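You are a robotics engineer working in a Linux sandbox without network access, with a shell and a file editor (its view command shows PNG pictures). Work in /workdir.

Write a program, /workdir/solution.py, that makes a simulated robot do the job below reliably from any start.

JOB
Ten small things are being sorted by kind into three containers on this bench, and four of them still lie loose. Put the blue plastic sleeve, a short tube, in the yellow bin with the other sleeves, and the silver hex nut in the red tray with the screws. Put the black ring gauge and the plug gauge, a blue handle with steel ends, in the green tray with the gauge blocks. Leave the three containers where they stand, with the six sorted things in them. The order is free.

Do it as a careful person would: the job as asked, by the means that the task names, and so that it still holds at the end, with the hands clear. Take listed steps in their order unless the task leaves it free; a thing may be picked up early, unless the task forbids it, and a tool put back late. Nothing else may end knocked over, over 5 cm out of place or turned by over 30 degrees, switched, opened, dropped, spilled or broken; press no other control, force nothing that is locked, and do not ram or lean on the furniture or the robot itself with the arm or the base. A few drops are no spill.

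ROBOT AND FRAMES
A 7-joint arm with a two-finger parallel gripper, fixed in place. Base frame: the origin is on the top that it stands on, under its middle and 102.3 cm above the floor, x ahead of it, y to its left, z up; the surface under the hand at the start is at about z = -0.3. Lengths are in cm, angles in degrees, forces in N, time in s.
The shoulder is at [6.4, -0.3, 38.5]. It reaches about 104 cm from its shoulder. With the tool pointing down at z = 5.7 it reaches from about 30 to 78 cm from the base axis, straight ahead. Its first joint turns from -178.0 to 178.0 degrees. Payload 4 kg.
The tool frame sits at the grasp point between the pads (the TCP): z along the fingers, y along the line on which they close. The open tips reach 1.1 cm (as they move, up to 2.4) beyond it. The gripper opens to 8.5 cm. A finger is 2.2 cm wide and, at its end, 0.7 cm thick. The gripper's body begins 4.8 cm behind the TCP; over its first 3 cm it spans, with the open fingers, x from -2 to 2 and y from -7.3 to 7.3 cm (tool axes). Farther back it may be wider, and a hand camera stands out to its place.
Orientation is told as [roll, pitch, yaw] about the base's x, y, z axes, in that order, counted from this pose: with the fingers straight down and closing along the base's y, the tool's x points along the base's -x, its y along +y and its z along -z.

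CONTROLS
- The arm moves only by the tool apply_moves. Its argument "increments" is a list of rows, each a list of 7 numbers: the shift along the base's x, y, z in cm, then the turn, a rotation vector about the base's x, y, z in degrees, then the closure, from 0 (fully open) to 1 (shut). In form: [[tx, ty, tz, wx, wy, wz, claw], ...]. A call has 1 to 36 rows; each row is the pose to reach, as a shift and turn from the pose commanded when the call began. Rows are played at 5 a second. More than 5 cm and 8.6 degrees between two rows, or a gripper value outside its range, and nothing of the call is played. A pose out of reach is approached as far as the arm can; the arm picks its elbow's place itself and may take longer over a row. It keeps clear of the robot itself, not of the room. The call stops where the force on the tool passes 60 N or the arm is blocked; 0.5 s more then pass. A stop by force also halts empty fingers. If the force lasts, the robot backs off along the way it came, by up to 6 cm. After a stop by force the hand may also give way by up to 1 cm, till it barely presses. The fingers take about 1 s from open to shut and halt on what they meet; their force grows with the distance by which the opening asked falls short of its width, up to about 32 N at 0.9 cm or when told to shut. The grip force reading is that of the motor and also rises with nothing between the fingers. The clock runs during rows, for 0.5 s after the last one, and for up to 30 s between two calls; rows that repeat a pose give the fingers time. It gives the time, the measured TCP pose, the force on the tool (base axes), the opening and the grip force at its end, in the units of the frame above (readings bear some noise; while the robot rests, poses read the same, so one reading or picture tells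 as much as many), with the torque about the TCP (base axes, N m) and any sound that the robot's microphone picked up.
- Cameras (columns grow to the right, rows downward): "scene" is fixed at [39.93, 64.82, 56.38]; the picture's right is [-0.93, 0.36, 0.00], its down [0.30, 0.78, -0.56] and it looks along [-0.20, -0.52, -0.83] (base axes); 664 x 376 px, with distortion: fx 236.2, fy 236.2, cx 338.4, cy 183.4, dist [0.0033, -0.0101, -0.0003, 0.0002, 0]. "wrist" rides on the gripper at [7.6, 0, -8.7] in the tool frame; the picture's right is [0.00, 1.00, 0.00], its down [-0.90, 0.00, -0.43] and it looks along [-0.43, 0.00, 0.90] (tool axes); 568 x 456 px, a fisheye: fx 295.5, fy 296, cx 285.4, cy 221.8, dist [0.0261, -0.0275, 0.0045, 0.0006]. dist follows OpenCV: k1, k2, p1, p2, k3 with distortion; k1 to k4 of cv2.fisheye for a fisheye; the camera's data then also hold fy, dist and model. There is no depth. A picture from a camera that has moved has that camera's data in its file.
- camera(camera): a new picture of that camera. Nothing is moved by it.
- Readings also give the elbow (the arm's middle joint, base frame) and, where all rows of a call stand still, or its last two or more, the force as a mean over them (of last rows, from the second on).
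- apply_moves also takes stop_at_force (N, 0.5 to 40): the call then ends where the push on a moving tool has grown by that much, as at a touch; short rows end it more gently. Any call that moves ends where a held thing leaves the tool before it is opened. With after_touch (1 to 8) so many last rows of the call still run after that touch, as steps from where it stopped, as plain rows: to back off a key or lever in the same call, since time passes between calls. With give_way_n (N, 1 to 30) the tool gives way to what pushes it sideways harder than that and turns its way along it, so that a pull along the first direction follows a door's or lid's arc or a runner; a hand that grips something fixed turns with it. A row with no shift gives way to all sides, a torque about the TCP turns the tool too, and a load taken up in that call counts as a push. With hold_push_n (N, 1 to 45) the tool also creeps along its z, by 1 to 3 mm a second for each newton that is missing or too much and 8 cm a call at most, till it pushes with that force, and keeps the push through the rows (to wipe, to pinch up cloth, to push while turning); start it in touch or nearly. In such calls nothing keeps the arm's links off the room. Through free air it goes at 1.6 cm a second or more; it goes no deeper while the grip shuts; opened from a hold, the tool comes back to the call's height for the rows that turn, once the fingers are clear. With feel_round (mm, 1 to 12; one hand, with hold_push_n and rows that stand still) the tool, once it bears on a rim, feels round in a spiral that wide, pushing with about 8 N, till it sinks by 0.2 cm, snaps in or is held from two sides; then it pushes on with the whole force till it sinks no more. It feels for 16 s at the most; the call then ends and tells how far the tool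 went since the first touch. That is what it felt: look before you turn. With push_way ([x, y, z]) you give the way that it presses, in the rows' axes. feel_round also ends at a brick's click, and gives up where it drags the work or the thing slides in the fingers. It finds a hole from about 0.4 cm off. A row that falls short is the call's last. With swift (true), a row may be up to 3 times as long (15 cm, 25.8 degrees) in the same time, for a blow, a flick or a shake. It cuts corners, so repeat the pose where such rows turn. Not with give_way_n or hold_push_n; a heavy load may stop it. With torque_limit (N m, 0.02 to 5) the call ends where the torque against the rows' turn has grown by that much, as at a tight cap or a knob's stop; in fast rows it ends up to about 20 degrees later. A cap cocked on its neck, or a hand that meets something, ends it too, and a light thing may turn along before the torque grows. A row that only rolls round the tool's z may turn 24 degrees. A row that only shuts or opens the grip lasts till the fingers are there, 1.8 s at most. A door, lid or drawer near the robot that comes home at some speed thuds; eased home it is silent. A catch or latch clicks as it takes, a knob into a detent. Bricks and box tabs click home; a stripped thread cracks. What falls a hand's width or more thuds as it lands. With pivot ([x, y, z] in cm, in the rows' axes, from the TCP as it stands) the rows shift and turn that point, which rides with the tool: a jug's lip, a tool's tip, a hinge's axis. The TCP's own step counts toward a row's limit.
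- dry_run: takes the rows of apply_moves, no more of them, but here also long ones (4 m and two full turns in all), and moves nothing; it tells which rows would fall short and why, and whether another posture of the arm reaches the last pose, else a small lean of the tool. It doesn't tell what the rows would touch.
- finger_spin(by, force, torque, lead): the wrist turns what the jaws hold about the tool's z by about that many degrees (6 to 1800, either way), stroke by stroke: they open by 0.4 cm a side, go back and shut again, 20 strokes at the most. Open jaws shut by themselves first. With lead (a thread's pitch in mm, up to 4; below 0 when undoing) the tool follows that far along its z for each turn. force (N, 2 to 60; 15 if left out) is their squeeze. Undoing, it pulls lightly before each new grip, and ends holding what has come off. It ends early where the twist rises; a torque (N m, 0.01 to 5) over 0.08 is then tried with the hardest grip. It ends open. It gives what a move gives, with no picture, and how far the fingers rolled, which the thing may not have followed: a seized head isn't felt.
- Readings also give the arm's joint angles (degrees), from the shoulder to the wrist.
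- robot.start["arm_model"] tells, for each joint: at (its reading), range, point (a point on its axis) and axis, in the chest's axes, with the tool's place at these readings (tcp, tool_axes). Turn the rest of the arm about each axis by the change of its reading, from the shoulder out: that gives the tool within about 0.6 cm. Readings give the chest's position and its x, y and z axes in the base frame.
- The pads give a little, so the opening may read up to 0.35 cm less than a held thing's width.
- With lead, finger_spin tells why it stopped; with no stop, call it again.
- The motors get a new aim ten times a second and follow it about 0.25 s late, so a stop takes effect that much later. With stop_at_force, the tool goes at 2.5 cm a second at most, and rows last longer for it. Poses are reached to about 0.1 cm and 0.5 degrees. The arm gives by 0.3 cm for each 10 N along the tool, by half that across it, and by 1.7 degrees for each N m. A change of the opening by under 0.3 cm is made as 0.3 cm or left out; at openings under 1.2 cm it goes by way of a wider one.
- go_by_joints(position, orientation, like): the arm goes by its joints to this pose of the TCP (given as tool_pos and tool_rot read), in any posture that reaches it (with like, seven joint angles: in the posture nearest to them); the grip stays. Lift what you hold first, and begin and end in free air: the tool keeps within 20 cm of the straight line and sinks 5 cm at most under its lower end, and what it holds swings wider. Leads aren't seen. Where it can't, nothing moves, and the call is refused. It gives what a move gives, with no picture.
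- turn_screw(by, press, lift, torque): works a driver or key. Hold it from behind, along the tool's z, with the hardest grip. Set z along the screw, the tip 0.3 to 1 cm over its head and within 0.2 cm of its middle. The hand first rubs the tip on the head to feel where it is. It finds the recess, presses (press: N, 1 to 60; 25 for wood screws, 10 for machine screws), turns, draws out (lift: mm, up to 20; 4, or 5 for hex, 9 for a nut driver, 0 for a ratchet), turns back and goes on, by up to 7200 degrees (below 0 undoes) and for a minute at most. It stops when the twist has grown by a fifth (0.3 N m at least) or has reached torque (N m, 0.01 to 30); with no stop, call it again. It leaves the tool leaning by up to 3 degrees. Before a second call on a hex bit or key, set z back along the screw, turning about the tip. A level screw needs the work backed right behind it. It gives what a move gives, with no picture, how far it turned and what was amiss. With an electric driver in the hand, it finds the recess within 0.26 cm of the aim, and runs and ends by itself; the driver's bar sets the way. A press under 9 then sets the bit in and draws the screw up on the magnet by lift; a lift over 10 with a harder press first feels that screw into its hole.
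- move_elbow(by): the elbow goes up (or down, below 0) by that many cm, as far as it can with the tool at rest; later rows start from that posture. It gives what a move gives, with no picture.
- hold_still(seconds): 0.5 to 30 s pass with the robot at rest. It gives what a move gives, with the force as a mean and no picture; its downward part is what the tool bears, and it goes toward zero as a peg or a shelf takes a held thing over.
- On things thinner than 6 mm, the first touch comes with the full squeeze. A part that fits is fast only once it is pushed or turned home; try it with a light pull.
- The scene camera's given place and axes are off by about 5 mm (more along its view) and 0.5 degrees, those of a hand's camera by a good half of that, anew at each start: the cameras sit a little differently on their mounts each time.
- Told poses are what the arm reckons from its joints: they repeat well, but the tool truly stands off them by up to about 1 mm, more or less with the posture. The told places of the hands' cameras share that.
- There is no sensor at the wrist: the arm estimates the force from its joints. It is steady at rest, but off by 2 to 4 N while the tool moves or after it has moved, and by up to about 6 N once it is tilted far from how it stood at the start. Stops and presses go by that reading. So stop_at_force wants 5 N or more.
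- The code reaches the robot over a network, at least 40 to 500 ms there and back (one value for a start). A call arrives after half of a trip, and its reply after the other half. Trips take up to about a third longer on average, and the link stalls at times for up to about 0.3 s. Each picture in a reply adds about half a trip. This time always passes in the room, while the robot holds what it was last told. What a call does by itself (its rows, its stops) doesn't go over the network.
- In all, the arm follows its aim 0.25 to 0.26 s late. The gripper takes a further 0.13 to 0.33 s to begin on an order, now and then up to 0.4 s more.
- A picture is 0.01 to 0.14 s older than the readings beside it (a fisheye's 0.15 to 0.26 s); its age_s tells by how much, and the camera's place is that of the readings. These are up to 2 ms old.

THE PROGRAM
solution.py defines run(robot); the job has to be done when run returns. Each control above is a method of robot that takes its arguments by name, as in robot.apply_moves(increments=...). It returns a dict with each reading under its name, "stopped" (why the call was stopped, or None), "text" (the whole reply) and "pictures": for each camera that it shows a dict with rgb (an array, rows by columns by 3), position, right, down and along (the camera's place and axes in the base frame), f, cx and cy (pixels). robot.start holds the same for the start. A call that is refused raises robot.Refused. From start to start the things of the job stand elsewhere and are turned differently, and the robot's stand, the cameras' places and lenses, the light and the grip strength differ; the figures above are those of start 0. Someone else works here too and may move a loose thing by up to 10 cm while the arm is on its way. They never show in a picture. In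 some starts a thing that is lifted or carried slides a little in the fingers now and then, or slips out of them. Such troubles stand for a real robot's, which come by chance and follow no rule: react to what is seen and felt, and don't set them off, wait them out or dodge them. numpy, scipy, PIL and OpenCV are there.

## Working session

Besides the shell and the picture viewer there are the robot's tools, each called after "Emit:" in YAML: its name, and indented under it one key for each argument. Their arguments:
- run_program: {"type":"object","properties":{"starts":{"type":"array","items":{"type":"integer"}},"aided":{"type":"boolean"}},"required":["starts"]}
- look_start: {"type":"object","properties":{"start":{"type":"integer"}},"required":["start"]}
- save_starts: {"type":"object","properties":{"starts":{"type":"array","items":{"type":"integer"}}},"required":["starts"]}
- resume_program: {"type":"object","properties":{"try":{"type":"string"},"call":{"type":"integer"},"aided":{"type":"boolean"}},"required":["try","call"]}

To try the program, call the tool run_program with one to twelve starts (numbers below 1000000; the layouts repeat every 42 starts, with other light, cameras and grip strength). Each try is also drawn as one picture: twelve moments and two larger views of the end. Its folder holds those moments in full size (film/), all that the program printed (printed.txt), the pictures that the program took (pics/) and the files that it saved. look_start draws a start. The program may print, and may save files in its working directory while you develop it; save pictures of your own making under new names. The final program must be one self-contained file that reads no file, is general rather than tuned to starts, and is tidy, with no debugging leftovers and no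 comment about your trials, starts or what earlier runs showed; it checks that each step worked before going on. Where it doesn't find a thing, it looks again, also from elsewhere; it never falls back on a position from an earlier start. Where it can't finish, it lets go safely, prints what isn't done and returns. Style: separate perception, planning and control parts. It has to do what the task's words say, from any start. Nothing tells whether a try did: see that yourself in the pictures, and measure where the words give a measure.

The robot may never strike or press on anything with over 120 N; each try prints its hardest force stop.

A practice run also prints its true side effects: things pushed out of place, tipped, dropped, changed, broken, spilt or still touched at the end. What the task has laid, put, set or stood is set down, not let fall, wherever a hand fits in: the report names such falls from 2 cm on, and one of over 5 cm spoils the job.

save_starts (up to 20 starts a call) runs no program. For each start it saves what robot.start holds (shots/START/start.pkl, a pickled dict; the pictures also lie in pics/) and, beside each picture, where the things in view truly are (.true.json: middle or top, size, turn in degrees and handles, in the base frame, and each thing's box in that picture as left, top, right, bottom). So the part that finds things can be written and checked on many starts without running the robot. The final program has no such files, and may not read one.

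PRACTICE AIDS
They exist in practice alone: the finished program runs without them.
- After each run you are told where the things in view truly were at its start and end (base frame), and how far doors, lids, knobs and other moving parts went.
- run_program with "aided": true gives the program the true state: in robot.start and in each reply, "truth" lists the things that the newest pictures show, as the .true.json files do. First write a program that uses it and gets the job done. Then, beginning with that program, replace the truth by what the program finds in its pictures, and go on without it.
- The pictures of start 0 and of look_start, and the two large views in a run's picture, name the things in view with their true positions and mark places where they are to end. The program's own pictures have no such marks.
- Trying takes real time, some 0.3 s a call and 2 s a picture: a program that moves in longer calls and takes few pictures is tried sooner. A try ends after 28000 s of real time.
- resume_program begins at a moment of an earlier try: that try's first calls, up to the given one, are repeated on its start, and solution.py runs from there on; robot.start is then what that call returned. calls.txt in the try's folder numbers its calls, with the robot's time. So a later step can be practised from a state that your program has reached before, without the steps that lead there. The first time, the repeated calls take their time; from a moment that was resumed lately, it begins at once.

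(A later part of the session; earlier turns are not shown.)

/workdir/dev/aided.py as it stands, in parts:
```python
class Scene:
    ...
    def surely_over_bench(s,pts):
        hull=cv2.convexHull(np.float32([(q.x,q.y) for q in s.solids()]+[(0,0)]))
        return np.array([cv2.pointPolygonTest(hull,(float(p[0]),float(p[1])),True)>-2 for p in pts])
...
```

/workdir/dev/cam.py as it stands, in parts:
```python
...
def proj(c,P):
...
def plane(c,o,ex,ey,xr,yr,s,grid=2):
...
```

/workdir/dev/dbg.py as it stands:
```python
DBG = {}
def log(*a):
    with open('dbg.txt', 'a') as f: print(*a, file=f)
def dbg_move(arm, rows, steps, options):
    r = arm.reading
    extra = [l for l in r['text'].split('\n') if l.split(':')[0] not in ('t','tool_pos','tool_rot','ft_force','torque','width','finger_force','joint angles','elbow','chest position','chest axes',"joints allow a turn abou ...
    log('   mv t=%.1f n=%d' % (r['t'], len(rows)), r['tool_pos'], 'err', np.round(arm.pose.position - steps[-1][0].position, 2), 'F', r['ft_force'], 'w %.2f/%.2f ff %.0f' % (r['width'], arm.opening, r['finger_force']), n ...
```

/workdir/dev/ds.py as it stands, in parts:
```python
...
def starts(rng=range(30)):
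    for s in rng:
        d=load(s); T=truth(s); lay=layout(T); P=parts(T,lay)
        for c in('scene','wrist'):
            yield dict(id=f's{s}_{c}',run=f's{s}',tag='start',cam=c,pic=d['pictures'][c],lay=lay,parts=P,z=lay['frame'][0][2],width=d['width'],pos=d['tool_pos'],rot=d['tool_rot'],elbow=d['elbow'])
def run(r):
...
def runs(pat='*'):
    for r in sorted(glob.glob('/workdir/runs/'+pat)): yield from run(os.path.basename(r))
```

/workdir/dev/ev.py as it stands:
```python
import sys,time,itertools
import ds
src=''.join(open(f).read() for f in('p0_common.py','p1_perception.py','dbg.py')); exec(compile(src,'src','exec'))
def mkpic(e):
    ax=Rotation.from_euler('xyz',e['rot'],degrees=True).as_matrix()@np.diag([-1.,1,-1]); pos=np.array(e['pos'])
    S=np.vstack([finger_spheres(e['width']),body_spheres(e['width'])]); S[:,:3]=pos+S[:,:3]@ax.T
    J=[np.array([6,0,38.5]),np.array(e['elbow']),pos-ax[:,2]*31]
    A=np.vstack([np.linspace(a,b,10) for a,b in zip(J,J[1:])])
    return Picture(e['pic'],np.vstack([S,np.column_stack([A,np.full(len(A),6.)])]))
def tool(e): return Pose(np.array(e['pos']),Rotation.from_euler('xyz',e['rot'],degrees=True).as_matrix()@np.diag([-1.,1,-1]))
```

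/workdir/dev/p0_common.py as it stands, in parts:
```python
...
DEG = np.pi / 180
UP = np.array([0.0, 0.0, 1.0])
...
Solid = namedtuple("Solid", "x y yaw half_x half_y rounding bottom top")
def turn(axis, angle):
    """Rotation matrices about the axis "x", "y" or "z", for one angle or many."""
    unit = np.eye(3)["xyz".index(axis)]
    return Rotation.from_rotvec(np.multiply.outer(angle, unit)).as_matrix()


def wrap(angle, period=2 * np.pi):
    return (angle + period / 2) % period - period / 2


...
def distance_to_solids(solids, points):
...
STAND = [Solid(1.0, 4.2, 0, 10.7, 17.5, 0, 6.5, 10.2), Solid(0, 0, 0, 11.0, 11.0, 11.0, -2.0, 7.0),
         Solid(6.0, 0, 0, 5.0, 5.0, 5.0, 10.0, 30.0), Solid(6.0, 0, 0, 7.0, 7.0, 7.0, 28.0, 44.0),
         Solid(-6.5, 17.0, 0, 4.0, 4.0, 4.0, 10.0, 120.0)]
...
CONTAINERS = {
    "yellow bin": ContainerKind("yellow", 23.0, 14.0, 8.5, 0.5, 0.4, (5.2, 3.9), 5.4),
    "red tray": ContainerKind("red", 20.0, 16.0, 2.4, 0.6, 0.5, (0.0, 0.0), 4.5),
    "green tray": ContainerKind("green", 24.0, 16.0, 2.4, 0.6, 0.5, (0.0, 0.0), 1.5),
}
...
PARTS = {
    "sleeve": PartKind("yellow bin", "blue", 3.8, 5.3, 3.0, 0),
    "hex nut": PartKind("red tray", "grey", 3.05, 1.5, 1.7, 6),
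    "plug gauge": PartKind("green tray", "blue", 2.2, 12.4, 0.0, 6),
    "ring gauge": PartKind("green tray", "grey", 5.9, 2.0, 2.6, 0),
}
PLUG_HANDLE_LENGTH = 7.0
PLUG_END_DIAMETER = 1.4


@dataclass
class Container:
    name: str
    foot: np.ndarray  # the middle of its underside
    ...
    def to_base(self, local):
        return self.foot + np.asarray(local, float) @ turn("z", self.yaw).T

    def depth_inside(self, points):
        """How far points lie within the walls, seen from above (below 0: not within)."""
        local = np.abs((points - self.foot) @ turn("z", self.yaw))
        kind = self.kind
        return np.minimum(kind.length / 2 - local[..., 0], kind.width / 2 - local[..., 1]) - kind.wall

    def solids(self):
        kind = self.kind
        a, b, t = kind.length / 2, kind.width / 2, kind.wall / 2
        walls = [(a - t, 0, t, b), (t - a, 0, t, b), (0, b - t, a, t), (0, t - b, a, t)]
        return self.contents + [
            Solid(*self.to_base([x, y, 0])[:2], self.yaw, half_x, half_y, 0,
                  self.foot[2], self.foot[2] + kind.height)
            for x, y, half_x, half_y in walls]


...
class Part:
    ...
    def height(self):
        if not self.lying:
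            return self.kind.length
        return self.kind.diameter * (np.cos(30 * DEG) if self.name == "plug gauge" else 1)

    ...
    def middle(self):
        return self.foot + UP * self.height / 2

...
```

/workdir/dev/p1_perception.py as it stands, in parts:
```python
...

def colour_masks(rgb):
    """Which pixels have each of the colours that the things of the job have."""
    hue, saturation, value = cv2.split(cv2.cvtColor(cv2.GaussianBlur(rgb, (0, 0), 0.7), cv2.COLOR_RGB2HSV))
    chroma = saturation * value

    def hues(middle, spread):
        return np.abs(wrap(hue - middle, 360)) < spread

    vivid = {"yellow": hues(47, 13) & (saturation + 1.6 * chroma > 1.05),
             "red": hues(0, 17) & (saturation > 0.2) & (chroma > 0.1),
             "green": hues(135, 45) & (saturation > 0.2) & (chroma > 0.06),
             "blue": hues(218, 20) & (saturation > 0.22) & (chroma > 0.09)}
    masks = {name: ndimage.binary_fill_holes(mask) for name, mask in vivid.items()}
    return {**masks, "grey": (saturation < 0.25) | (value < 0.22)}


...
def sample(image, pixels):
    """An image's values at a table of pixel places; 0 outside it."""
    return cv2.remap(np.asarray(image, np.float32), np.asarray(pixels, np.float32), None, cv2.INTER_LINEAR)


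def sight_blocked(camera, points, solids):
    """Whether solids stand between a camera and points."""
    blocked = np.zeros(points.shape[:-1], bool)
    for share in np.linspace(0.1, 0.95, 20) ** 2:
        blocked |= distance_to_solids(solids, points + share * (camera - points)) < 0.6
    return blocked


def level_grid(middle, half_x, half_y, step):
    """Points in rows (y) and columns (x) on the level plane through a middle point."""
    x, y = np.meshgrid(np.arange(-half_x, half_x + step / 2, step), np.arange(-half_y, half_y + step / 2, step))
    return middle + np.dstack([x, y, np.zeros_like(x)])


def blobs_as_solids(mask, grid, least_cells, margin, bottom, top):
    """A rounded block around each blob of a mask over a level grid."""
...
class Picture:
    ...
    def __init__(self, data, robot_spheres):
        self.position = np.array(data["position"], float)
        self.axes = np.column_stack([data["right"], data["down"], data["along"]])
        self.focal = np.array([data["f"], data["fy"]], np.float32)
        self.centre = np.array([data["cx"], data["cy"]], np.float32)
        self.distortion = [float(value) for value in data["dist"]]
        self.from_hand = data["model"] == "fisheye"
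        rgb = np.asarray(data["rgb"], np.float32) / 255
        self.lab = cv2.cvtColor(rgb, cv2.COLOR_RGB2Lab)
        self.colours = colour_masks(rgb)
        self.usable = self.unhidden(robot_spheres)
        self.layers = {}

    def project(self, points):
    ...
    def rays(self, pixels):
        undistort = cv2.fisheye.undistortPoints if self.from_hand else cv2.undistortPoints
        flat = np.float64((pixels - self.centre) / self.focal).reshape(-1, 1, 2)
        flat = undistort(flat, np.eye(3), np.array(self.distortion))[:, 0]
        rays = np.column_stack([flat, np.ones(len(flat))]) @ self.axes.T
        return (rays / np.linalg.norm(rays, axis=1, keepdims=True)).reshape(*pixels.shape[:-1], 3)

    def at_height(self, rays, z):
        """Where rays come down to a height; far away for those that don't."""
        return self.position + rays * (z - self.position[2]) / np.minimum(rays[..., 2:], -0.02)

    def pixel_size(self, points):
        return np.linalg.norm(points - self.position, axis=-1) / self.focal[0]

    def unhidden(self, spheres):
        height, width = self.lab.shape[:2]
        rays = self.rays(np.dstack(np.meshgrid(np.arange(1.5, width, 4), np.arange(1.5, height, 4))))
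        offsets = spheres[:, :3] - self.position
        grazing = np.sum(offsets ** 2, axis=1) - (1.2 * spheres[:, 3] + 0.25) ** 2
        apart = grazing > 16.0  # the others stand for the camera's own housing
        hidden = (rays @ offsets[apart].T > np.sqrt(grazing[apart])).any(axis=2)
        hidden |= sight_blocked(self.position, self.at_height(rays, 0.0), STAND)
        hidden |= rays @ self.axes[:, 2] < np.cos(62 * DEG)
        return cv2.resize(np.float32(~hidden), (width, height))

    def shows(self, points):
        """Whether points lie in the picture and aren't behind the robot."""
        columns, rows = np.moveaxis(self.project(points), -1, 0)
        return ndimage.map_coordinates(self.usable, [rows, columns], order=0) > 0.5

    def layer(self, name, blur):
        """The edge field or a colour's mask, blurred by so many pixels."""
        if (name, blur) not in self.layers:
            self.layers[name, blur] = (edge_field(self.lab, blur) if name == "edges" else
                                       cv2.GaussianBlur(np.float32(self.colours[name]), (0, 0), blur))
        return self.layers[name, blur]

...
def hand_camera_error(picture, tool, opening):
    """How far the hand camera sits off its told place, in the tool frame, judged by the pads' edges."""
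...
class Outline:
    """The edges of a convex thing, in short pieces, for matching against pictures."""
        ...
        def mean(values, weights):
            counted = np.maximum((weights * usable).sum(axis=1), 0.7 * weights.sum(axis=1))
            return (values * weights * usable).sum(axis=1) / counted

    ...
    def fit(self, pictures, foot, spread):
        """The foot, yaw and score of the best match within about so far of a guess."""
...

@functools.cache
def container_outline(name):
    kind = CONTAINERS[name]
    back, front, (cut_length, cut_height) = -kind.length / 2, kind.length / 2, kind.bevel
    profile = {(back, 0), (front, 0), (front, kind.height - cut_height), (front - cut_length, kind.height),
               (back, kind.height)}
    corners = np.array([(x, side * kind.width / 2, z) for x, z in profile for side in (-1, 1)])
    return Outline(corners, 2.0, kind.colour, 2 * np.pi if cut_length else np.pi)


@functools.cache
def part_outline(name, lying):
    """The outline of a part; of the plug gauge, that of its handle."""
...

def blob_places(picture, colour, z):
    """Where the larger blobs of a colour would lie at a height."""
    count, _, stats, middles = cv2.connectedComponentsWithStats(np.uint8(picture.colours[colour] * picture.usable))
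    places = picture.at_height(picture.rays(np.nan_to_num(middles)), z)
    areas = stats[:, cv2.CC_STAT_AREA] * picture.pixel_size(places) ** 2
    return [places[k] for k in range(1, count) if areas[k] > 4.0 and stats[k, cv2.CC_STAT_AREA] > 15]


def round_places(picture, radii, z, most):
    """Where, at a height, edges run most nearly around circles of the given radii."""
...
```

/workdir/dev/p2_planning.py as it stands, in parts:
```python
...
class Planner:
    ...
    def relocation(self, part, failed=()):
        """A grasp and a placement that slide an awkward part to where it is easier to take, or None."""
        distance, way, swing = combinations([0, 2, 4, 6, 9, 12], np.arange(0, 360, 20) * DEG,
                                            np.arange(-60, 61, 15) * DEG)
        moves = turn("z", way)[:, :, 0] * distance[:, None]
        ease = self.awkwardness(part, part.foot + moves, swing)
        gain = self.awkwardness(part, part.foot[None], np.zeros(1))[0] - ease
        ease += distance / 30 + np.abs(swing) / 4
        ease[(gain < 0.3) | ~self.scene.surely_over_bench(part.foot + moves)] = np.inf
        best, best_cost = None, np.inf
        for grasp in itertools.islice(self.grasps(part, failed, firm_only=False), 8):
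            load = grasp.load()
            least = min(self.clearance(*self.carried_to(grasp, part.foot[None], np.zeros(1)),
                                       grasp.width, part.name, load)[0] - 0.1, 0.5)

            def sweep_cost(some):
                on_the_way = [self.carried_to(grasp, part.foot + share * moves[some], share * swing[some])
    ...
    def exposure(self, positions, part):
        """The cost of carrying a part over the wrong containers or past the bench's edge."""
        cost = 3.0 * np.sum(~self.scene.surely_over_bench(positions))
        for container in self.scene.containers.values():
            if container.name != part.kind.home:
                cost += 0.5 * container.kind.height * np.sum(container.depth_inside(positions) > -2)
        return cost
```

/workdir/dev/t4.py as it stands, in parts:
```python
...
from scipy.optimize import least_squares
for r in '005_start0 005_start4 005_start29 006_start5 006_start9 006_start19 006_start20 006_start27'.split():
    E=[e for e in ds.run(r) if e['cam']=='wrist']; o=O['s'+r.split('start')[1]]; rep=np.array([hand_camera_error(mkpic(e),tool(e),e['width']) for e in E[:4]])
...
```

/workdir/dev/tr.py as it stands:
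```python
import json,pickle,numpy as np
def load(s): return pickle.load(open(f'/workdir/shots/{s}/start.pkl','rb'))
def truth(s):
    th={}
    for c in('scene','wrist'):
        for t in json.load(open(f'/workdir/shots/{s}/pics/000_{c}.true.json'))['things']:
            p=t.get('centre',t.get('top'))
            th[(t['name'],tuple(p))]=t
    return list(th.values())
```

```bash
cd /workdir/dev; python - <<'E'
s=open('p1_perception.py').read()
s=s.replace('''    masks = {name: ndimage.binary_fill_holes(mask) for name, mask in vivid.items()}
''','''    # In the yellow light within the bin, the sides of a blue thing look dark and colourless.
    warm = vivid["yellow"] | vivid["red"]
    shaded = ndimage.binary_fill_holes(warm | vivid["blue"]) & ~warm & (value < 0.55)
    vivid["blue"] = ndimage.binary_propagation(vivid["blue"], mask=vivid["blue"] | shaded)
    masks = {name: ndimage.binary_fill_holes(mask) for name, mask in vivid.items()}
''')
s=s.replace('def blob_places(picture, colour, z):\n    """Where the larger blobs of a colour would lie at a height."""','def blob_places(picture, colour, z, least_area):\n    """Where the blobs of a colour would lie at a height."""').replace('areas[k] > 4.0','areas[k] > least_area')
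s+='''def find_container(name, pictures, bench_z, known):
    """The container that best fits all pictures, starting from the newest one and from what is known."""
    kind = CONTAINERS[name]
    guesses = [(known.foot, 2.0)] if known else []
    guesses += [(place, 9.0) for place in blob_places(pictures[-1], kind.colour, bench_z + kind.height / 2, 50)
                if np.linalg.norm(place) < WORK_RADIUS and not (known and known.depth_inside(place) > 0)]
    fits = [container_outline(name).fit(pictures, np.array([x, y, bench_z]), spread) for (x, y, _), spread in guesses]
    foot, yaw, score = max(fits, key=lambda fit: fit[2], default=(None, None, 0))
    log('   container', name, foot is None or foot.round(1), round(score, 2), len(fits))  #DBG
    return Container(name, foot, yaw) if score > 0.45 else None


def find_contents(container, picture):
    """Blocks around whatever breaks the evenness of a container's floor, and around what can't be seen of it."""
    kind = container.kind
    grid = container.to_base(level_grid(UP * kind.floor, kind.length / 2 - 1.6, kind.width / 2 - 1.6, 0.2))
    starkness = np.linalg.norm(sample(picture.layer("edges", 0.7), picture.project(grid)), axis=2)
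    taken = (starkness > 0.5) & ~sight_blocked(picture.position, grid, container.walls(), 1.0)
    heights = container.floor_z, container.floor_z + kind.contents_height
    shown = picture.shows(grid)
    return blobs_as_solids(taken & shown, grid, 25, 0.0, *heights) + blobs_as_solids(~shown, grid, 25, 0.0, *heights)


class TallThings:
    """Finds bottles and cans by carving: a spot is bare once a picture shows no colour at its foot or high over it."""

    HEIGHT = 28.0
    PROBES = np.array([1.2, 10.0, 11.5, 13.0, 14.5, 16.0])

    def __init__(self):
        self.grid = level_grid(np.zeros(3), WORK_RADIUS, WORK_RADIUS, 0.5)
        self.possible = np.ones(self.grid.shape[:2], bool)
        self.witnessed = np.zeros(self.grid.shape[:2], bool)

    def carve(self, picture, bench_z):
        vivid = np.any([mask for name, mask in picture.colours.items() if name != "grey"], axis=0)
        vivid = ndimage.binary_dilation(vivid, iterations=2 if picture.from_hand else 6)
        vivid = ndimage.binary_fill_holes(vivid)
        probes = self.grid[self.possible][:, None] + np.outer(bench_z + self.PROBES, UP)
        shown = picture.shows(probes) & (picture.pixel_size(probes) < 0.45)
        coloured = picture.shows(probes, vivid) & shown
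        maybe = coloured | ~shown
        self.witnessed[self.possible] |= coloured[:, 0] & coloured[:, 1:].any(axis=1)
        self.possible[self.possible] = maybe[:, 0] & maybe[:, 1:].any(axis=1)

    def solids(self, containers, bench_z):
        mask = self.possible & self.witnessed
        for container in containers:
            mask &= container.depth_inside(self.grid) < -2.5
        return blobs_as_solids(ndimage.binary_opening(mask), self.grid, 40, 0.5, bench_z, bench_z + self.HEIGHT)


Sighting = namedtuple("Sighting", "part certainty pixel_size")


class Scene:
    """What is known of the bench and the things on it."""

    SHARP = 0.2  # the coarsest size of a pixel at which a part isn't missed

    def __init__(self):
        self.bench_z = 0.0
        self.survey = []
        self.containers = {}
        self.tall_things = TallThings()
        self.clutter = []
        self.sightings = []

    # ---- learning from pictures ----

    def add_to_survey(self, picture):
        self.survey.append(picture)
        self.tall_things.carve(picture, self.bench_z)
        self.fit_fixtures()
        self.notice_parts(picture)

    def fit_fixtures(self):
        found = {name: find_container(name, self.survey, self.bench_z, self.containers.get(name))
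                 for name in CONTAINERS}
        self.containers = {name: container for name, container in found.items() if container}
        for container in self.containers.values():
            steepest = min(self.survey, key=lambda picture: picture.slant(container.foot) + (not picture.from_hand))
            container.contents = find_contents(container, steepest)
        self.clutter = self.tall_things.solids(self.containers.values(), self.bench_z)

    def notice_parts(self, picture):
        """Replaces the sightings whose places a picture shows well enough by those that it gives."""
        def superseded(old):
            return (picture.pixel_size(old.part.foot) < max(1.1 * old.pixel_size, 0.14)
                    and self.in_plain_view(picture, old.part.spheres()[:, :3], old.part.name).all())

        self.sightings = [old for old in self.sightings if not superseded(old)]
        for place in blob_places(picture, "blue", self.bench_z + 1.8, 4.0):
            self.weigh(picture, place, ["sleeve", "plug gauge"], 3.0)
        for name in ("ring gauge", "hex nut"):
            kind = PARTS[name]
            radii = np.array([kind.diameter, kind.bore]) * (0.46 if kind.sides else 0.5)
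            for place in round_places(picture, radii, self.bench_z + kind.length, 7):
                self.weigh(picture, place, [name], 1.5)

    def weigh(self, picture, place, names, spread):
        """Notes the part that best explains a picture at a place, unless it is something else that lies there."""
        if np.linalg.norm(place) > WORK_RADIUS:
            return
        options = []
        for name, fallen in itertools.product(names, (False, True)):
            if name == "plug gauge" and fallen:
                continue
            lying, grey = fallen or name == "plug gauge", PARTS[name].colour == "grey"
            foot, yaw, score = part_outline(name, lying).fit([picture], self.resting_point(place), spread)
            part = Part(name, foot, yaw, lying)
            if score > 0.5 and grey:
                others = self.clutter + self.part_solids(name) + sum((c.contents for c in self.containers.values()), [])
                score -= 0.3 * sight_blocked(picture.position, part.middle[None], others, 0.3)[0]
            options.append((score - fallen * (0.22 if grey else 0.05), part))
        score, part = max(options, key=lambda option: option[0])
        if score > 0.52:
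            log('   saw', part.name, part.foot.round(2), round(part.yaw / DEG), 'lying' * part.lying, round(score, 2), 'px', picture.pixel_size(part.foot).round(2))  #DBG
            self.sightings.append(Sighting(part, score - picture.pixel_size(part.foot), picture.pixel_size(part.foot)))

    def forget(self, name, near=None):
        self.sightings = [old for old in self.sightings if old.part.name != name
                          or (near is not None and np.linalg.norm(old.part.foot - near) > 4.0)]

    def expect(self, part):
        """Takes a part to lie where it was put, till a picture tells."""
        self.forget(part.name)
        self.sightings.append(Sighting(part, 0.0, self.SHARP))

    # ---- questions ----

    @property
    def best_sightings(self):
        return {sighting.part.name: sighting for sighting in sorted(self.sightings, key=lambda one: one.certainty)}

    @property
    def parts(self):
        return {name: sighting.part for name, sighting in self.best_sightings.items()}

    def part_solids(self, ignore=None):
        return [solid for part in self.parts.values() if part.name != ignore for solid in part.solids()]

    def solids(self, ignore=None):
        return self.clutter + self.part_solids(ignore) + sum((c.solids() for c in self.containers.values()), [])

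    def resting_point(self, point):
        floors = [container.floor_z for container in self.containers.values() if container.depth_inside(point) > 0]
        return np.array([point[0], point[1], max(floors, default=self.bench_z)])

    def in_plain_view(self, picture, points, ignore=None):
        around = points[:, None] + 2.0 * np.array([[1, 0, 0], [-1, 0, 0], [0, 1, 0], [0, -1, 0]])
        return picture.shows(around).all(axis=1) & ~sight_blocked(picture.position, points, self.solids(ignore), 1.0)

    def beyond_known_bench(self, points):
        """How far points lie outside the span of all that is known to stand on the bench."""
        hull = cv2.convexHull(np.float32([(solid.x, solid.y) for solid in STAND + self.solids()]))
        return np.array([-cv2.pointPolygonTest(hull, (float(x), float(y)), True) for x, y, _ in points])

    def is_sorted(self, part):
        spheres = part.spheres()
        return np.all(self.containers[part.kind.home].depth_inside(spheres[:, :3]) > spheres[:, 3] - 0.6)

    def more_to_come(self, part):
        """Whether another part still needs room in the same container."""
        return any(other.name != part.name and other.kind.home == part.kind.home and not self.is_sorted(other)
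                   for other in self.parts.values())


'''
s=s.replace('def colour_masks(rgb):','WORK_RADIUS = 120.0\n\n\ndef colour_masks(rgb):')
s=s.replace('def sight_blocked(camera, points, solids):','def sight_blocked(camera, points, solids, margin):').replace('(camera - points)) < 0.6','(camera - points)) < margin').replace('0.0), STAND)','0.0), STAND, 0.8)')
s=s.replace('''    def shows(self, points):
        """Whether points lie in the picture and aren't behind the robot."""
        columns, rows = np.moveaxis(self.project(points), -1, 0)
        return ndimage.map_coordinates(self.usable, [rows, columns], order=0) > 0.5
''','''    def shows(self, points, mask=True):
        """Whether points fall within a mask, or the whole picture, and aren't behind the robot."""
        columns, rows = np.moveaxis(self.project(points), -1, 0)
        return ndimage.map_coordinates(self.usable * mask, [rows, columns], order=0) > 0.5
''').replace('''    def unhidden(''','''    def slant(self, point):
        """How far from straight down the camera looks at a point."""
        offset = self.position - point
        return np.arctan2(np.linalg.norm(offset[:2]), offset[2])

    def unhidden(''')
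open('p1_perception.py','w').write(s)
s=open('p0_common.py').read()
s=s.replace('''    def solids(self):
        kind = self.kind
        a, b''','''    def walls(self):
        kind = self.kind
        a, b''').replace('''        return self.contents + [
            Solid(*self.to_base([x, y, 0])[:2], self.yaw, half_x, half_y, 0,
                  self.foot[2], self.foot[2] + kind.height)
            for x, y, half_x, half_y in walls]
''','''        return [Solid(*self.to_base([x, y, 0])[:2], self.yaw, half_x, half_y, 0,
                      self.foot[2], self.foot[2] + kind.height) for x, y, half_x, half_y in walls]

    def solids(self):
        return self.walls() + self.contents
''')
open('p0_common.py','w').write(s)
s=open('p2_planning.py').read()
s=s.replace('~self.scene.surely_over_bench(part.foot + moves)','(self.scene.beyond_known_bench(part.foot + moves) > 2)').replace('~self.scene.surely_over_bench(positions)','self.scene.beyond_known_bench(positions) > 2')
open('p2_planning.py','w').write(s)
E
cat >> ev.py <<'E'
def report(sc,e):
    o,a=e['lay']['frame']; L=lambda q:'(%.1f %.1f y%.0f %.1fx%.1f)'%(*((np.array([q.x,q.y,0])-o)@turn('z',a))[:2],wrap(q.yaw-a,np.pi)/DEG,2*q.half_x,2*q.half_y)
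    for n,c in sc.containers.items(): print('  ',n,(c.foot-e['lay'][n][0])[:2].round(2),round(wrap(c.yaw-e['lay'][n][1],np.pi)/DEG,1),*map(L,c.contents))
    print('   clutter',*map(L,sc.clutter))
    print('   parts',*['%s %.1f/%.2f'%(s.part.name[:4],np.linalg.norm((s.part.foot-e['parts'][s.part.name]['centre'])[:2]),s.certainty) for s in sc.sightings])
E
cat > t5.py <<'E'
exec(open('ev.py').read())
log=lambda *a:0
for r in '005_start0 005_start4 005_start29 006_start5 006_start9 006_start19 006_start20 006_start27'.split():
    S=list(ds.starts([int(r.split('start')[1])])); err=hand_camera_error(mkpic(S[1]),tool(S[1]),S[1]['width'])
    E=S[1:]+[e for e in ds.run(r) if e['tag'].split()[0] in('first','over','high')]; sc=Scene(); t=time.time()
    for e in E:
        if e['cam']=='wrist': e['pic']['position']=e['pic']['position']+tool(e).axes@err
        sc.add_to_survey(mkpic(e))
    sc.bench_z=e['z']; sc.fit_fixtures(); print(r,round(time.time()-t,1)); report(sc,e)
E
python t5.py
```

```text
005_start0 13.1
   yellow bin [-0.22  0.12] -0.0 (29.4 -14.2 y-80 5.0x4.8) (26.9 0.4 y-80 5.0x4.6) (33.5 -7.0 y-80 7.8x0.2)
   red tray [-0.12  0.02] -0.2 (23.2 19.2 y-5 2.9x5.3) (22.2 26.9 y-0 3.4x3.4) (19.8 22.4 y-0 0.2x6.0)
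   green tray [-0.04  0.05] 0.3 (-7.9 -2.8 y0 4.0x1.6) (-8.0 3.2 y0 4.0x3.2)
   clutter (-45.6 -46.7 y-43 3.1x7.0) (12.1 -72.8 y-38 4.6x12.0) (57.9 -18.8 y-4 11.4x6.6) (87.6 -6.2 y-56 7.4x6.5)
   parts ring 38.1/0.37 ring 49.0/0.14 ring 49.4/0.33 plug 1.4/0.62 ring 0.6/0.69 ring 1.1/0.63 ring 29.3/0.25 plug 1.0/0.48 ring 0.4/0.58 ring 9.0/0.41 slee 0.3/0.86 ring 29.8/0.27 ring 29.8/0.27 hex  0.5/0.84
005_start4 12.1
   yellow bin [ 0.06 -0.19] -1.1 (26.6 0.2 y-81 5.0x4.6) (28.9 -14.2 y-81 5.4x4.8)
   red tray [ 0.04 -0.14] -0.4 (23.1 19.0 y86 5.1x2.9) (22.3 26.4 y90 3.0x3.0)
   green tray [ 0.19 -0.11] -0.6 (-8.3 -3.1 y-86 1.8x4.2) (-8.3 3.0 y89 3.2x4.2)
   clutter (53.7 -18.2 y88 9.2x3.6) (63.4 -29.1 y-50 4.5x4.5) (91.3 -24.6 y-50 17.5x7.0)
   parts plug 0.6/0.63 ring 0.2/0.77 ring 34.1/0.32 slee 0.1/0.87 hex  0.3/0.73
005_start29 11.3
   yellow bin [ 0.08 -0.03] 0.7 (29.5 -14.1 y74 4.7x6.4) (27.5 0.6 y11 5.4x5.2) (33.2 -7.0 y11 0.6x5.4)
   red tray [0.1  0.05] 0.6 (21.9 26.5 y-89 2.8x3.2) (22.7 19.1 y85 5.1x3.1)
   clutter (118.2 5.4 y48 19.9x27.1) (1.0 0.8 y73 11.9x21.1) (93.0 -10.1 y-89 7.5x10.5) (9.5 -45.5 y59 6.8x4.9)
   parts plug 0.7/0.50 ring 1.1/0.56 ring 21.1/0.26 plug 2.8/0.25 ring 1.0/0.37 plug 0.2/0.70 ring 0.3/0.38 ring 33.2/0.29 slee 0.3/0.72 hex  0.8/0.73
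006_start5 11.5
   yellow bin [ 0.13 -0.15] 0.1 (26.5 0.3 y-80 5.0x4.6) (29.1 -14.4 y-80 4.8x4.6)
   red tray [ 0.1  -0.13] 0.6 (22.8 19.1 y87 5.1x3.0) (21.9 26.6 y-89 2.8x2.8)
   green tray [ 0.41 -0.15] 0.1 (-8.5 -3.2 y-90 1.6x4.2) (-8.5 2.8 y-90 3.2x4.2)
   clutter (115.9 15.5 y78 9.1x9.3) (94.7 -9.6 y-87 4.9x9.1)
   parts hex  0.3/0.77 ring 46.3/0.32 plug 0.7/0.73 ring 0.5/0.64 ring 42.2/0.32 slee 0.3/0.77 hex  0.7/0.62
006_start9 12.9
   yellow bin [-0.05 -0.05] -0.2 (26.6 0.4 y10 4.6x5.0) (29.3 -14.0 y10 5.0x5.4) (33.7 -8.7 y10 0.4x5.8)
   red tray [-0.01  0.  ] 0.5 (22.2 26.5 y1 3.0x2.8) (23.0 19.0 y85 5.0x2.9)
   green tray [0.08 0.18] 0.4 (-8.2 2.9 y0 4.2x3.0) (-8.1 -3.2 y0 4.0x1.6)
   clutter (123.0 9.7 y60 25.3x14.1) (101.2 -7.6 y43 20.9x10.3) (54.7 -17.1 y20 4.1x7.8)
   parts hex  0.5/0.24 plug 0.5/0.78 ring 0.2/0.68 ring 37.8/0.35 slee 0.1/0.76 hex  0.3/0.61
006_start19 12.8
   yellow bin [ 0.24 -0.06] 0.0 (28.9 -14.1 y10 5.0x5.0) (26.4 0.6 y10 4.8x4.8) (33.8 -8.9 y14 0.4x6.2)
   red tray [ 0.31 -0.12] -0.1 (22.3 26.8 y-0 3.0x2.8) (23.1 19.4 y-6 2.9x5.1)
   green tray [0.5 0. ] -0.1 (-8.6 3.4 y-0 4.4x3.2) (-8.6 -2.7 y-0 4.4x1.8)
   clutter (96.9 -10.6 y-20 13.9x7.5) (62.8 -21.6 y1 5.2x3.8) (55.0 -17.9 y46 3.5x5.5)
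   parts plug 0.1/0.70 ring 0.5/0.66 slee 0.3/0.81 hex  0.4/0.72
006_start20 12.8
   yellow bin [-0.2  -0.15] 0.5 (29.3 -13.8 y11 4.8x5.4) (26.7 0.7 y11 4.6x4.8)
   red tray [-0.06 -0.06] 0.4 (22.2 26.9 y0 3.0x2.8) (23.0 19.3 y85 5.1x2.9)
   green tray [ 0.12 -0.13] 0.6 (-8.3 3.1 y1 4.4x3.2) (-8.3 -3.0 y1 4.4x1.8)
   clutter (115.7 -4.0 y61 23.4x11.3) (59.1 -16.5 y1 13.1x4.6) (91.0 -24.9 y61 8.6x9.3)
   parts ring 45.6/0.33 hex  0.4/0.40 plug 0.3/0.67 ring 0.4/0.60 ring 30.5/0.33 slee 0.1/0.84
006_start27 12.6
   yellow bin [-0.02  0.28] -0.1 (29.8 -14.5 y10 5.6x5.0) (27.5 0.3 y10 5.0x4.8)
   red tray [0.03 0.26] 0.1 (22.4 26.4 y-90 3.4x3.2) (23.1 18.9 y85 5.0x3.0)
   green tray [0.13 0.3 ] 0.4 (-8.2 2.6 y-90 3.2x4.2) (-8.3 -3.5 y-90 1.8x4.4)
   clutter (107.9 3.9 y-89 8.5x16.0) (85.0 -11.0 y73 10.5x9.9) (54.1 -17.4 y28 3.7x6.8) (33.5 -66.4 y57 13.7x29.6)
   parts ring 48.7/0.34 hex  0.1/0.82 plug 0.6/0.75 ring 0.1/0.63 slee 0.3/0.83 hex  0.9/0.64
```

```bash
cd /workdir/dev; cat > t6.py <<'E'
exec(open('ev.py').read())
log=lambda *a:0
ims=[]
for r in '005_start29 006_start5 006_start27 005_start0'.split():
    S=list(ds.starts([int(r.split('start')[1])])); err=hand_camera_error(mkpic(S[1]),tool(S[1]),S[1]['width'])
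    E=S[1:]+[e for e in ds.run(r) if e['tag'].split()[0] in('first','over','high')]
    for e in E:
        if e['cam']=='wrist': e['pic']['position']=e['pic']['position']+tool(e).axes@err
        p=mkpic(e); f,a=e['lay']['bottle']; T=TallThings(); T.carve(p,e['z'])
        m=distance_to_solids([Solid(*f[:2],a,4.5,2.3,2,-5,5)],T.grid)<0; k=T.possible[m].mean()
        if k<.93 or (r=='005_start29' and e['tag']=='over green tray'):
            viv=np.any([p.colours[c] for c in('yellow','red','green','blue')],0); im=e['pic']['rgb'].copy(); im[viv^ndimage.binary_erosion(viv)]=(255,0,255); im[p.usable<.5,2]=160
            c=p.project(f+UP*12) if k<.93 else p.project(e['lay']['green tray'][0]); s=260
            P=f+np.array([(x,y,z) for x in(-5.5,5.5) for y in(-2.9,2.9) for z in(0,14,27)])@turn('z',a).T
            for u in p.project(P): cv2.circle(im,tuple(np.int32(u)),1,(0,255,255),-1)
            im=cv2.warpAffine(im,np.float32([[1.3,0,170-1.3*c[0]],[0,1.3,170-1.3*c[1]]]),(340,340)); cv2.putText(im,'%s %.2f'%(e['id'],k),(2,14),0,.5,(255,255,255)); ims.append(im)
while len(ims)%5: ims.append(ims[0]*0)
cv2.imwrite('m1.png',np.vstack([np.hstack(ims[i:i+5]) for i in range(0,len(ims),5)])[...,::-1])
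E
python t6.py
```

```text
(no output)
```

View /workdir/dev/m1.png

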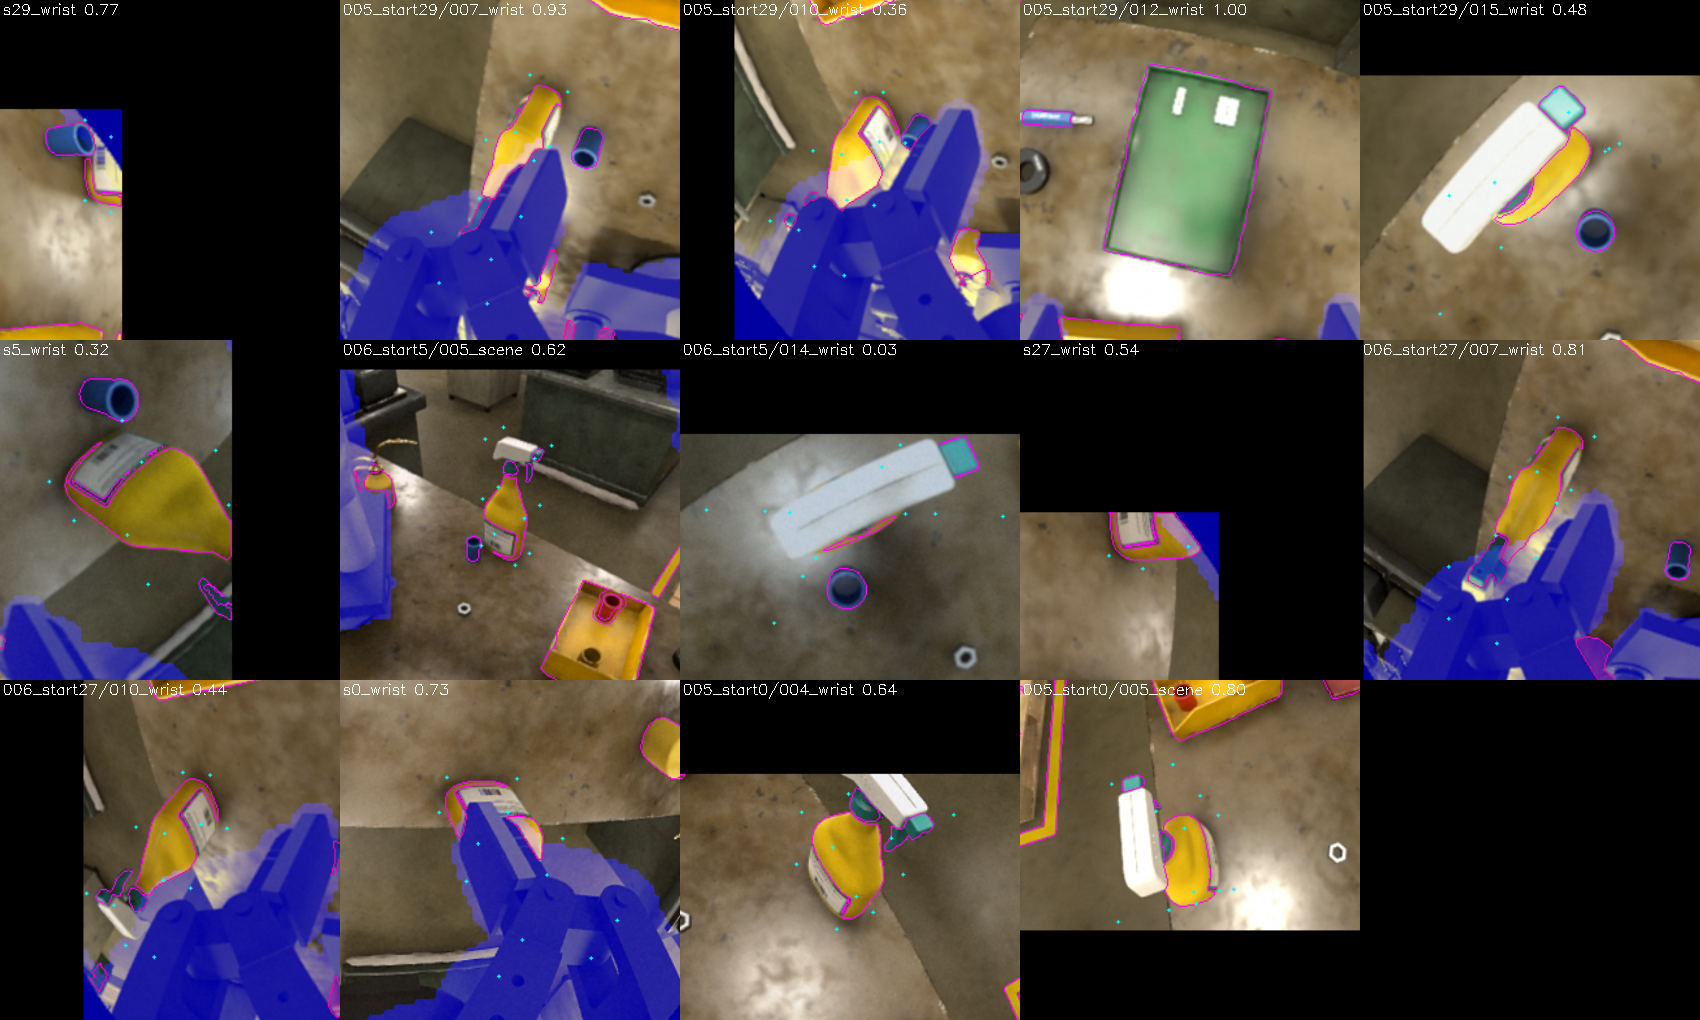

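```bash
cd /workdir/dev; cat > t7.py <<'E'
exec(open('ev.py').read())
from cam import plane
C=[]
for e in itertools.chain(ds.starts(),ds.runs('00[56]*')):
    f,a=e['lay']['bottle']; R=turn('z',a); d=(e['pic']['position']-f-UP*12)@R; uv=ds.proj(e['pic'],[f,f+UP*22])
    H,W=e['pic']['rgb'].shape[:2]
    if (uv>5).all() and (uv[:,0]<W-5).all() and (uv[:,1]<(290 if e['cam']=='wrist' else H)).all(): C.append((e,d/np.linalg.norm(d),np.linalg.norm(d)))
ims=[]
for ax in(1,0):
  for e,d,n in sorted(C,key=lambda c:-abs(c[1][ax])+c[2]/250)[:2]:
    f,a=e['lay']['bottle']; R=turn('z',a); print(e['id'],d.round(2),n); ims.append(plane(e['pic'],f,R[:,1-ax],[0,0,-1],(-8,8),(-30,4),16,2))
e=[e for e in ds.starts([5])][0]; o,a=e['lay']['frame']; R=turn('z',a); ims.append(plane(e['pic'],o+UP*5,R[:,0],-R[:,1],(70,138),(-30,38),8,10))
cv2.imwrite('m1.png',np.hstack(ims)[...,::-1])
from tr import truth
for t in {t['name']:t for s in(5,) for t in truth(s)}.values():
    if 'centre' in t and 'size' in t: print(t['name'],((np.array(t['centre'])-o)@R).round(1),t['size'],round(t['yaw']-a/DEG))
print([tuple(((np.array([6,0,0])-e['lay']['frame'][0])@turn('z',e['lay']['frame'][1]))[:2].round().astype(int).tolist())+(round(-e['lay']['frame'][1]/DEG),) for e in ds.starts() if e['cam']=='wrist'])
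E
python t7.py
```

```text
005_start4/045_wrist [-0.33  0.66  0.68] 33.213386552498406
s29_scene [0.08 0.91 0.4 ] 110.98770494255052
s11_scene [-0.78 -0.27  0.56] 80.24375685215868
s24_scene [-0.75 -0.31  0.58] 76.57907478198453
protective sleeve [ 29.3 -13.8   3.1] [3.8, 3.8, 5.3] 0
hex nut [52.9  4.3  0.8] [3.1, 3.1, 1.5] -159
reject tray [27.9 23.1  1.2] [20.0, 16.0, 2.4] 0
ring gauge [ 11.7 -14.2   1. ] [5.9, 5.9, 2.0] -221
plug gauge [  2.6 -20.6   1. ] [11.4, 2.2, 1.9] -294
parts bin [28.1 -7.   4.3] [14.0, 23.0, 8.5] 10
spray bottle [ 58.1 -16.8  13.5] [11.1, 5.8, 27.0] 0
cap screw [22.4 26.5  2.7] [2.4, 2.4, 4.4] 0
[(-1, 24, -88), (4, 24, 5), (76, 9, -135), (-11, 22, -50), (78, 3, -140), (74, 14, -132), (88, 17, 139), (84, 16, -130), (78, 10, -131), (68, 19, 179), (69, 26, 173), (-2, 26, -2), (-2, 23, -39), (70, 13, -137), (-9, 21, -44), (-14, 20, -87), (79, 17, 136), (66, 21, -131), (3, 27, -47), (84, 24, 136), (80, 7, 178), (70, 16, -128), (81, 8, -139), (-7, 23, -44), (4, 24, -2), (73, 11, -175), (80, 4, -139), (80, 27, -179), (78, 21, 174), (84, 20, -179)]
```

View /workdir/dev/m1.png

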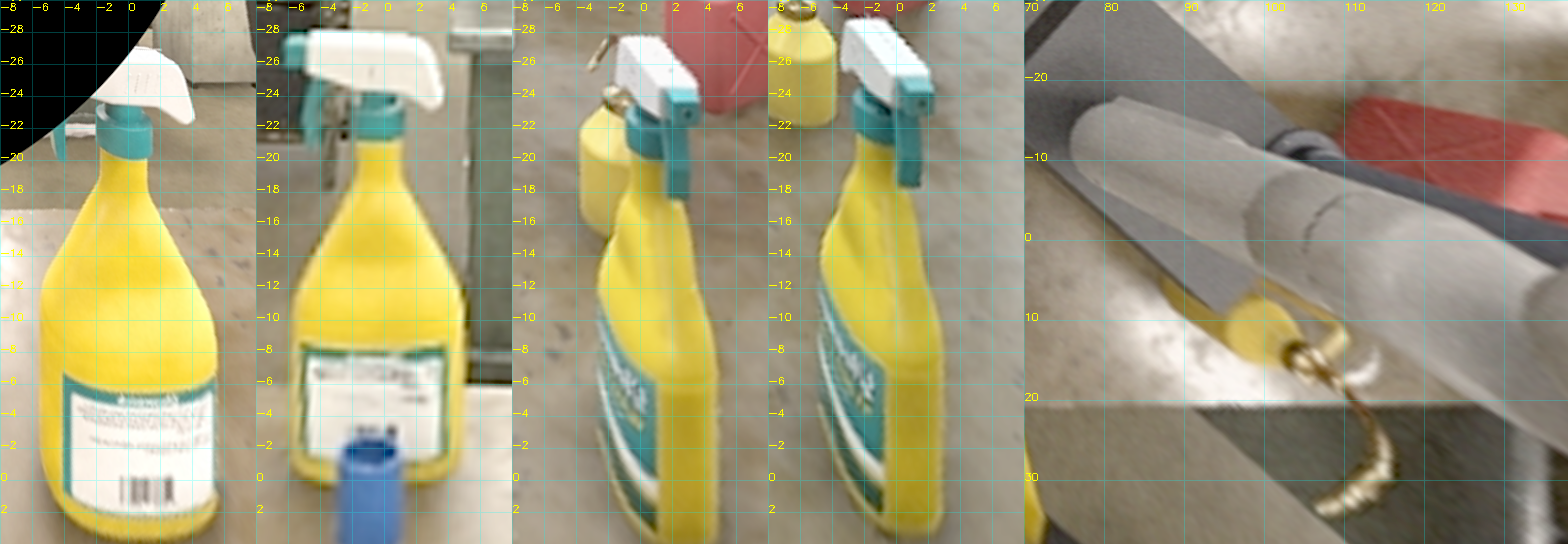

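```bash
cd /workdir/dev; python - <<'E'
s=open('p1_perception.py').read()
a=s.index('def find_container('); b=s.index('def find_contents(')
s=s[:a]+'''def best_match(outline, pictures, guesses, bench_z):
    """The foot, yaw and score of the best fit near any of the guesses, each in the nearest pictures of it."""
    fits = [(None, None, 0.0)]
    for guess in guesses:
        showing = [picture for picture in pictures if picture.shows(guess + 0.5 * outline.size * AROUND).sum() > 1]
        showing.sort(key=lambda picture: picture.pixel_size(guess))
        if showing and np.linalg.norm(guess) < WORK_RADIUS:
            fits.append(outline.fit(showing[:4], np.array([*guess[:2], bench_z]), 0.65 * outline.size))
    log('   match', outline.colour, [(f[0][:2].round(1).tolist(), round(float(f[2]), 2)) for f in fits[1:]])  #DBG
    return max(fits, key=lambda fit: fit[2])


def find_container(name, pictures, bench_z, known):
    """The container that best fits the pictures, starting from the newest one and from what is known."""
    kind = CONTAINERS[name]
    guesses = blob_places(pictures[-1], kind.colour, bench_z + kind.height / 2, 50) + ([known.foot] if known else [])
    foot, yaw, score = best_match(container_outline(name), pictures, guesses, bench_z)
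    return Container(name, foot, yaw) if score > 0.45 else None


def find_bottle(pictures, bench_z, known, containers):
    """The spray bottle as a solid, or None."""
    guesses = blob_places(pictures[-1], "yellow", bench_z + 10, 25)
    if known:
        guesses.append(np.array([known.x, known.y, bench_z + 10]))
        # From straight above, its head hides its body.
        pictures = [picture for picture in pictures if picture.slant(guesses[-1]) > 14 * DEG]
    guesses = [guess for guess in guesses if all(container.depth_inside(guess) < -4 for container in containers)]
    foot, yaw, score = best_match(bottle_outline(), pictures, guesses, bench_z)
    return BOTTLE._replace(x=foot[0], y=foot[1], yaw=yaw) if score > 0.33 else None


'''+s[b:]
a=s.index('class TallThings'); b=s.index('Sighting = ')
s=s[:a]+'''def find_tall_things(pictures, bench_z, explained):
    """Blocks over the spots where some picture shows a coloured thing standing and none shows it bare."""
    grid = level_grid(UP * bench_z, WORK_RADIUS, WORK_RADIUS, 1.0)
    possible, witnesses = np.ones(grid.shape[:2], bool), np.zeros(grid.shape[:2], int)
    for picture in pictures:
        vivid = np.any([mask for name, mask in picture.colours.items() if name != "grey"], axis=0)
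        vivid = ndimage.binary_dilation(vivid, iterations=3 if picture.from_hand else 7)
        probes = grid[possible][:, None] + np.outer([1.5, 4.0, 7.0, 10.0], UP)
        shown = picture.shows(probes, picture.clear_of(explained, 2.0)) & (picture.pixel_size(probes) < 0.45)
        coloured = picture.shows(probes, vivid) & shown
        witnesses[possible] += coloured.sum(axis=1) > 2
        possible[possible] = (coloured | ~shown).all(axis=1)
    return blobs_as_solids(possible & (witnesses > 1), grid, 15, 1.5, bench_z, BOTTLE.top)


'''+s[b:]
s=s.replace('''        self.tall_things = TallThings()
        self.clutter = []
''','''        self.bottle = None
        self.tall_things = []
''').replace('''        self.tall_things.carve(picture, self.bench_z)
''','').replace('''        self.clutter = self.tall_things.solids(self.containers.values(), self.bench_z)
''','''        self.bottle = find_bottle(self.survey, self.bench_z, self.bottle, self.containers.values())
        explained = [container.block() for container in self.containers.values()] + [self.bottle] * bool(self.bottle)
        self.tall_things = find_tall_things(self.survey, self.bench_z, explained)
''').replace('''    @property
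    def best_sightings''','''    @property
    def clutter(self):
        return self.tall_things + [self.bottle] * bool(self.bottle)

    @property
    def best_sightings''')
s=s.replace('2.0 * np.array([[1, 0, 0], [-1, 0, 0], [0, 1, 0], [0, -1, 0]])','2.0 * AROUND').replace('WORK_RADIUS = 120.0\n','WORK_RADIUS = 120.0\nAROUND = np.array([[1, 0, 0], [-1, 0, 0], [0, 1, 0], [0, -1, 0]])\n')
a=s.index('    def unhidden('); b=s.index('    def shows(')
s=s[:a]+'''    def unhidden(self, spheres):
        """A mask of the pixels within the lens's circle that see past the robot."""
        offsets = spheres[:, :3] - self.position
        grazing = np.sum(offsets ** 2, axis=1) - (1.2 * spheres[:, 3] + 0.25) ** 2
        apart = grazing > 16.0  # the others stand for the camera's own housing
        hidden = (self.sparse_rays @ offsets[apart].T > np.sqrt(grazing[apart])).any(axis=2)
        hidden |= self.sparse_rays @ self.axes[:, 2] < np.cos(62 * DEG)
        return cv2.resize(np.float32(~hidden), self.size) * self.clear_of(STAND, 0.8)

    def clear_of(self, solids, margin):
        """A mask of the pixels that see past some solids."""
        blocked = sight_blocked(self.position, self.at_height(self.sparse_rays, -1.0), solids, margin)
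        return cv2.resize(np.float32(~blocked), self.size)

'''+s[b:]
s=s.replace('''        self.usable = self.unhidden''','''        self.size = rgb.shape[1::-1]
        self.sparse_rays = self.rays(np.dstack(np.meshgrid(*(np.arange(1.5, side, 4) for side in self.size))))
        self.usable = self.unhidden''')
s=s.replace('''@functools.cache
def part_outline''','''@functools.cache
def bottle_outline():
    spokes = turn("z", np.arange(20) * 18 * DEG)[:, :, 0]
    oval = np.sign(spokes) * np.abs(spokes) ** 0.75
    corners = np.vstack([oval * [half_x, half_y, 0] + UP * z for z, half_x, half_y in BOTTLE_BODY])
    return Outline(corners, 2.0, "yellow", np.pi)


@functools.cache
def part_outline''')
open('p1_perception.py','w').write(s)
s=open('p0_common.py').read()
s=s.replace('''PLUG_END_DIAMETER = 1.4
''','''PLUG_END_DIAMETER = 1.4

# The spray bottle on the bench: the room it takes, and its yellow body as heights and half widths.
BOTTLE = Solid(0, 0, 0, 6.1, 3.2, 2.5, -1.0, 27.5)
BOTTLE_BODY = [(0.3, 5.2, 2.8), (11.5, 5.2, 2.7), (19.0, 1.5, 1.4)]
''')
open('p0_common.py','w').write(s)
E
sed -i 's/sc.bench_z=e\[.z.\]; sc.fit_fixtures()/sc.bench_z=e["z"]; log=print; sc.fit_fixtures(); log=lambda *a:0/' t5.py; python t5.py | grep -v "bin \[\|tray \["
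```

```text
Traceback (most recent call last):
  File "/workdir/dev/t5.py", line 8, in <module>
    sc.add_to_survey(mkpic(e))
    ~~~~~~~~~~~~~~~~^^^^^^^^^^
  File "src", line 600, in add_to_survey
  File "src", line 611, in fit_fixtures
AttributeError: 'Container' object has no attribute 'block'
```

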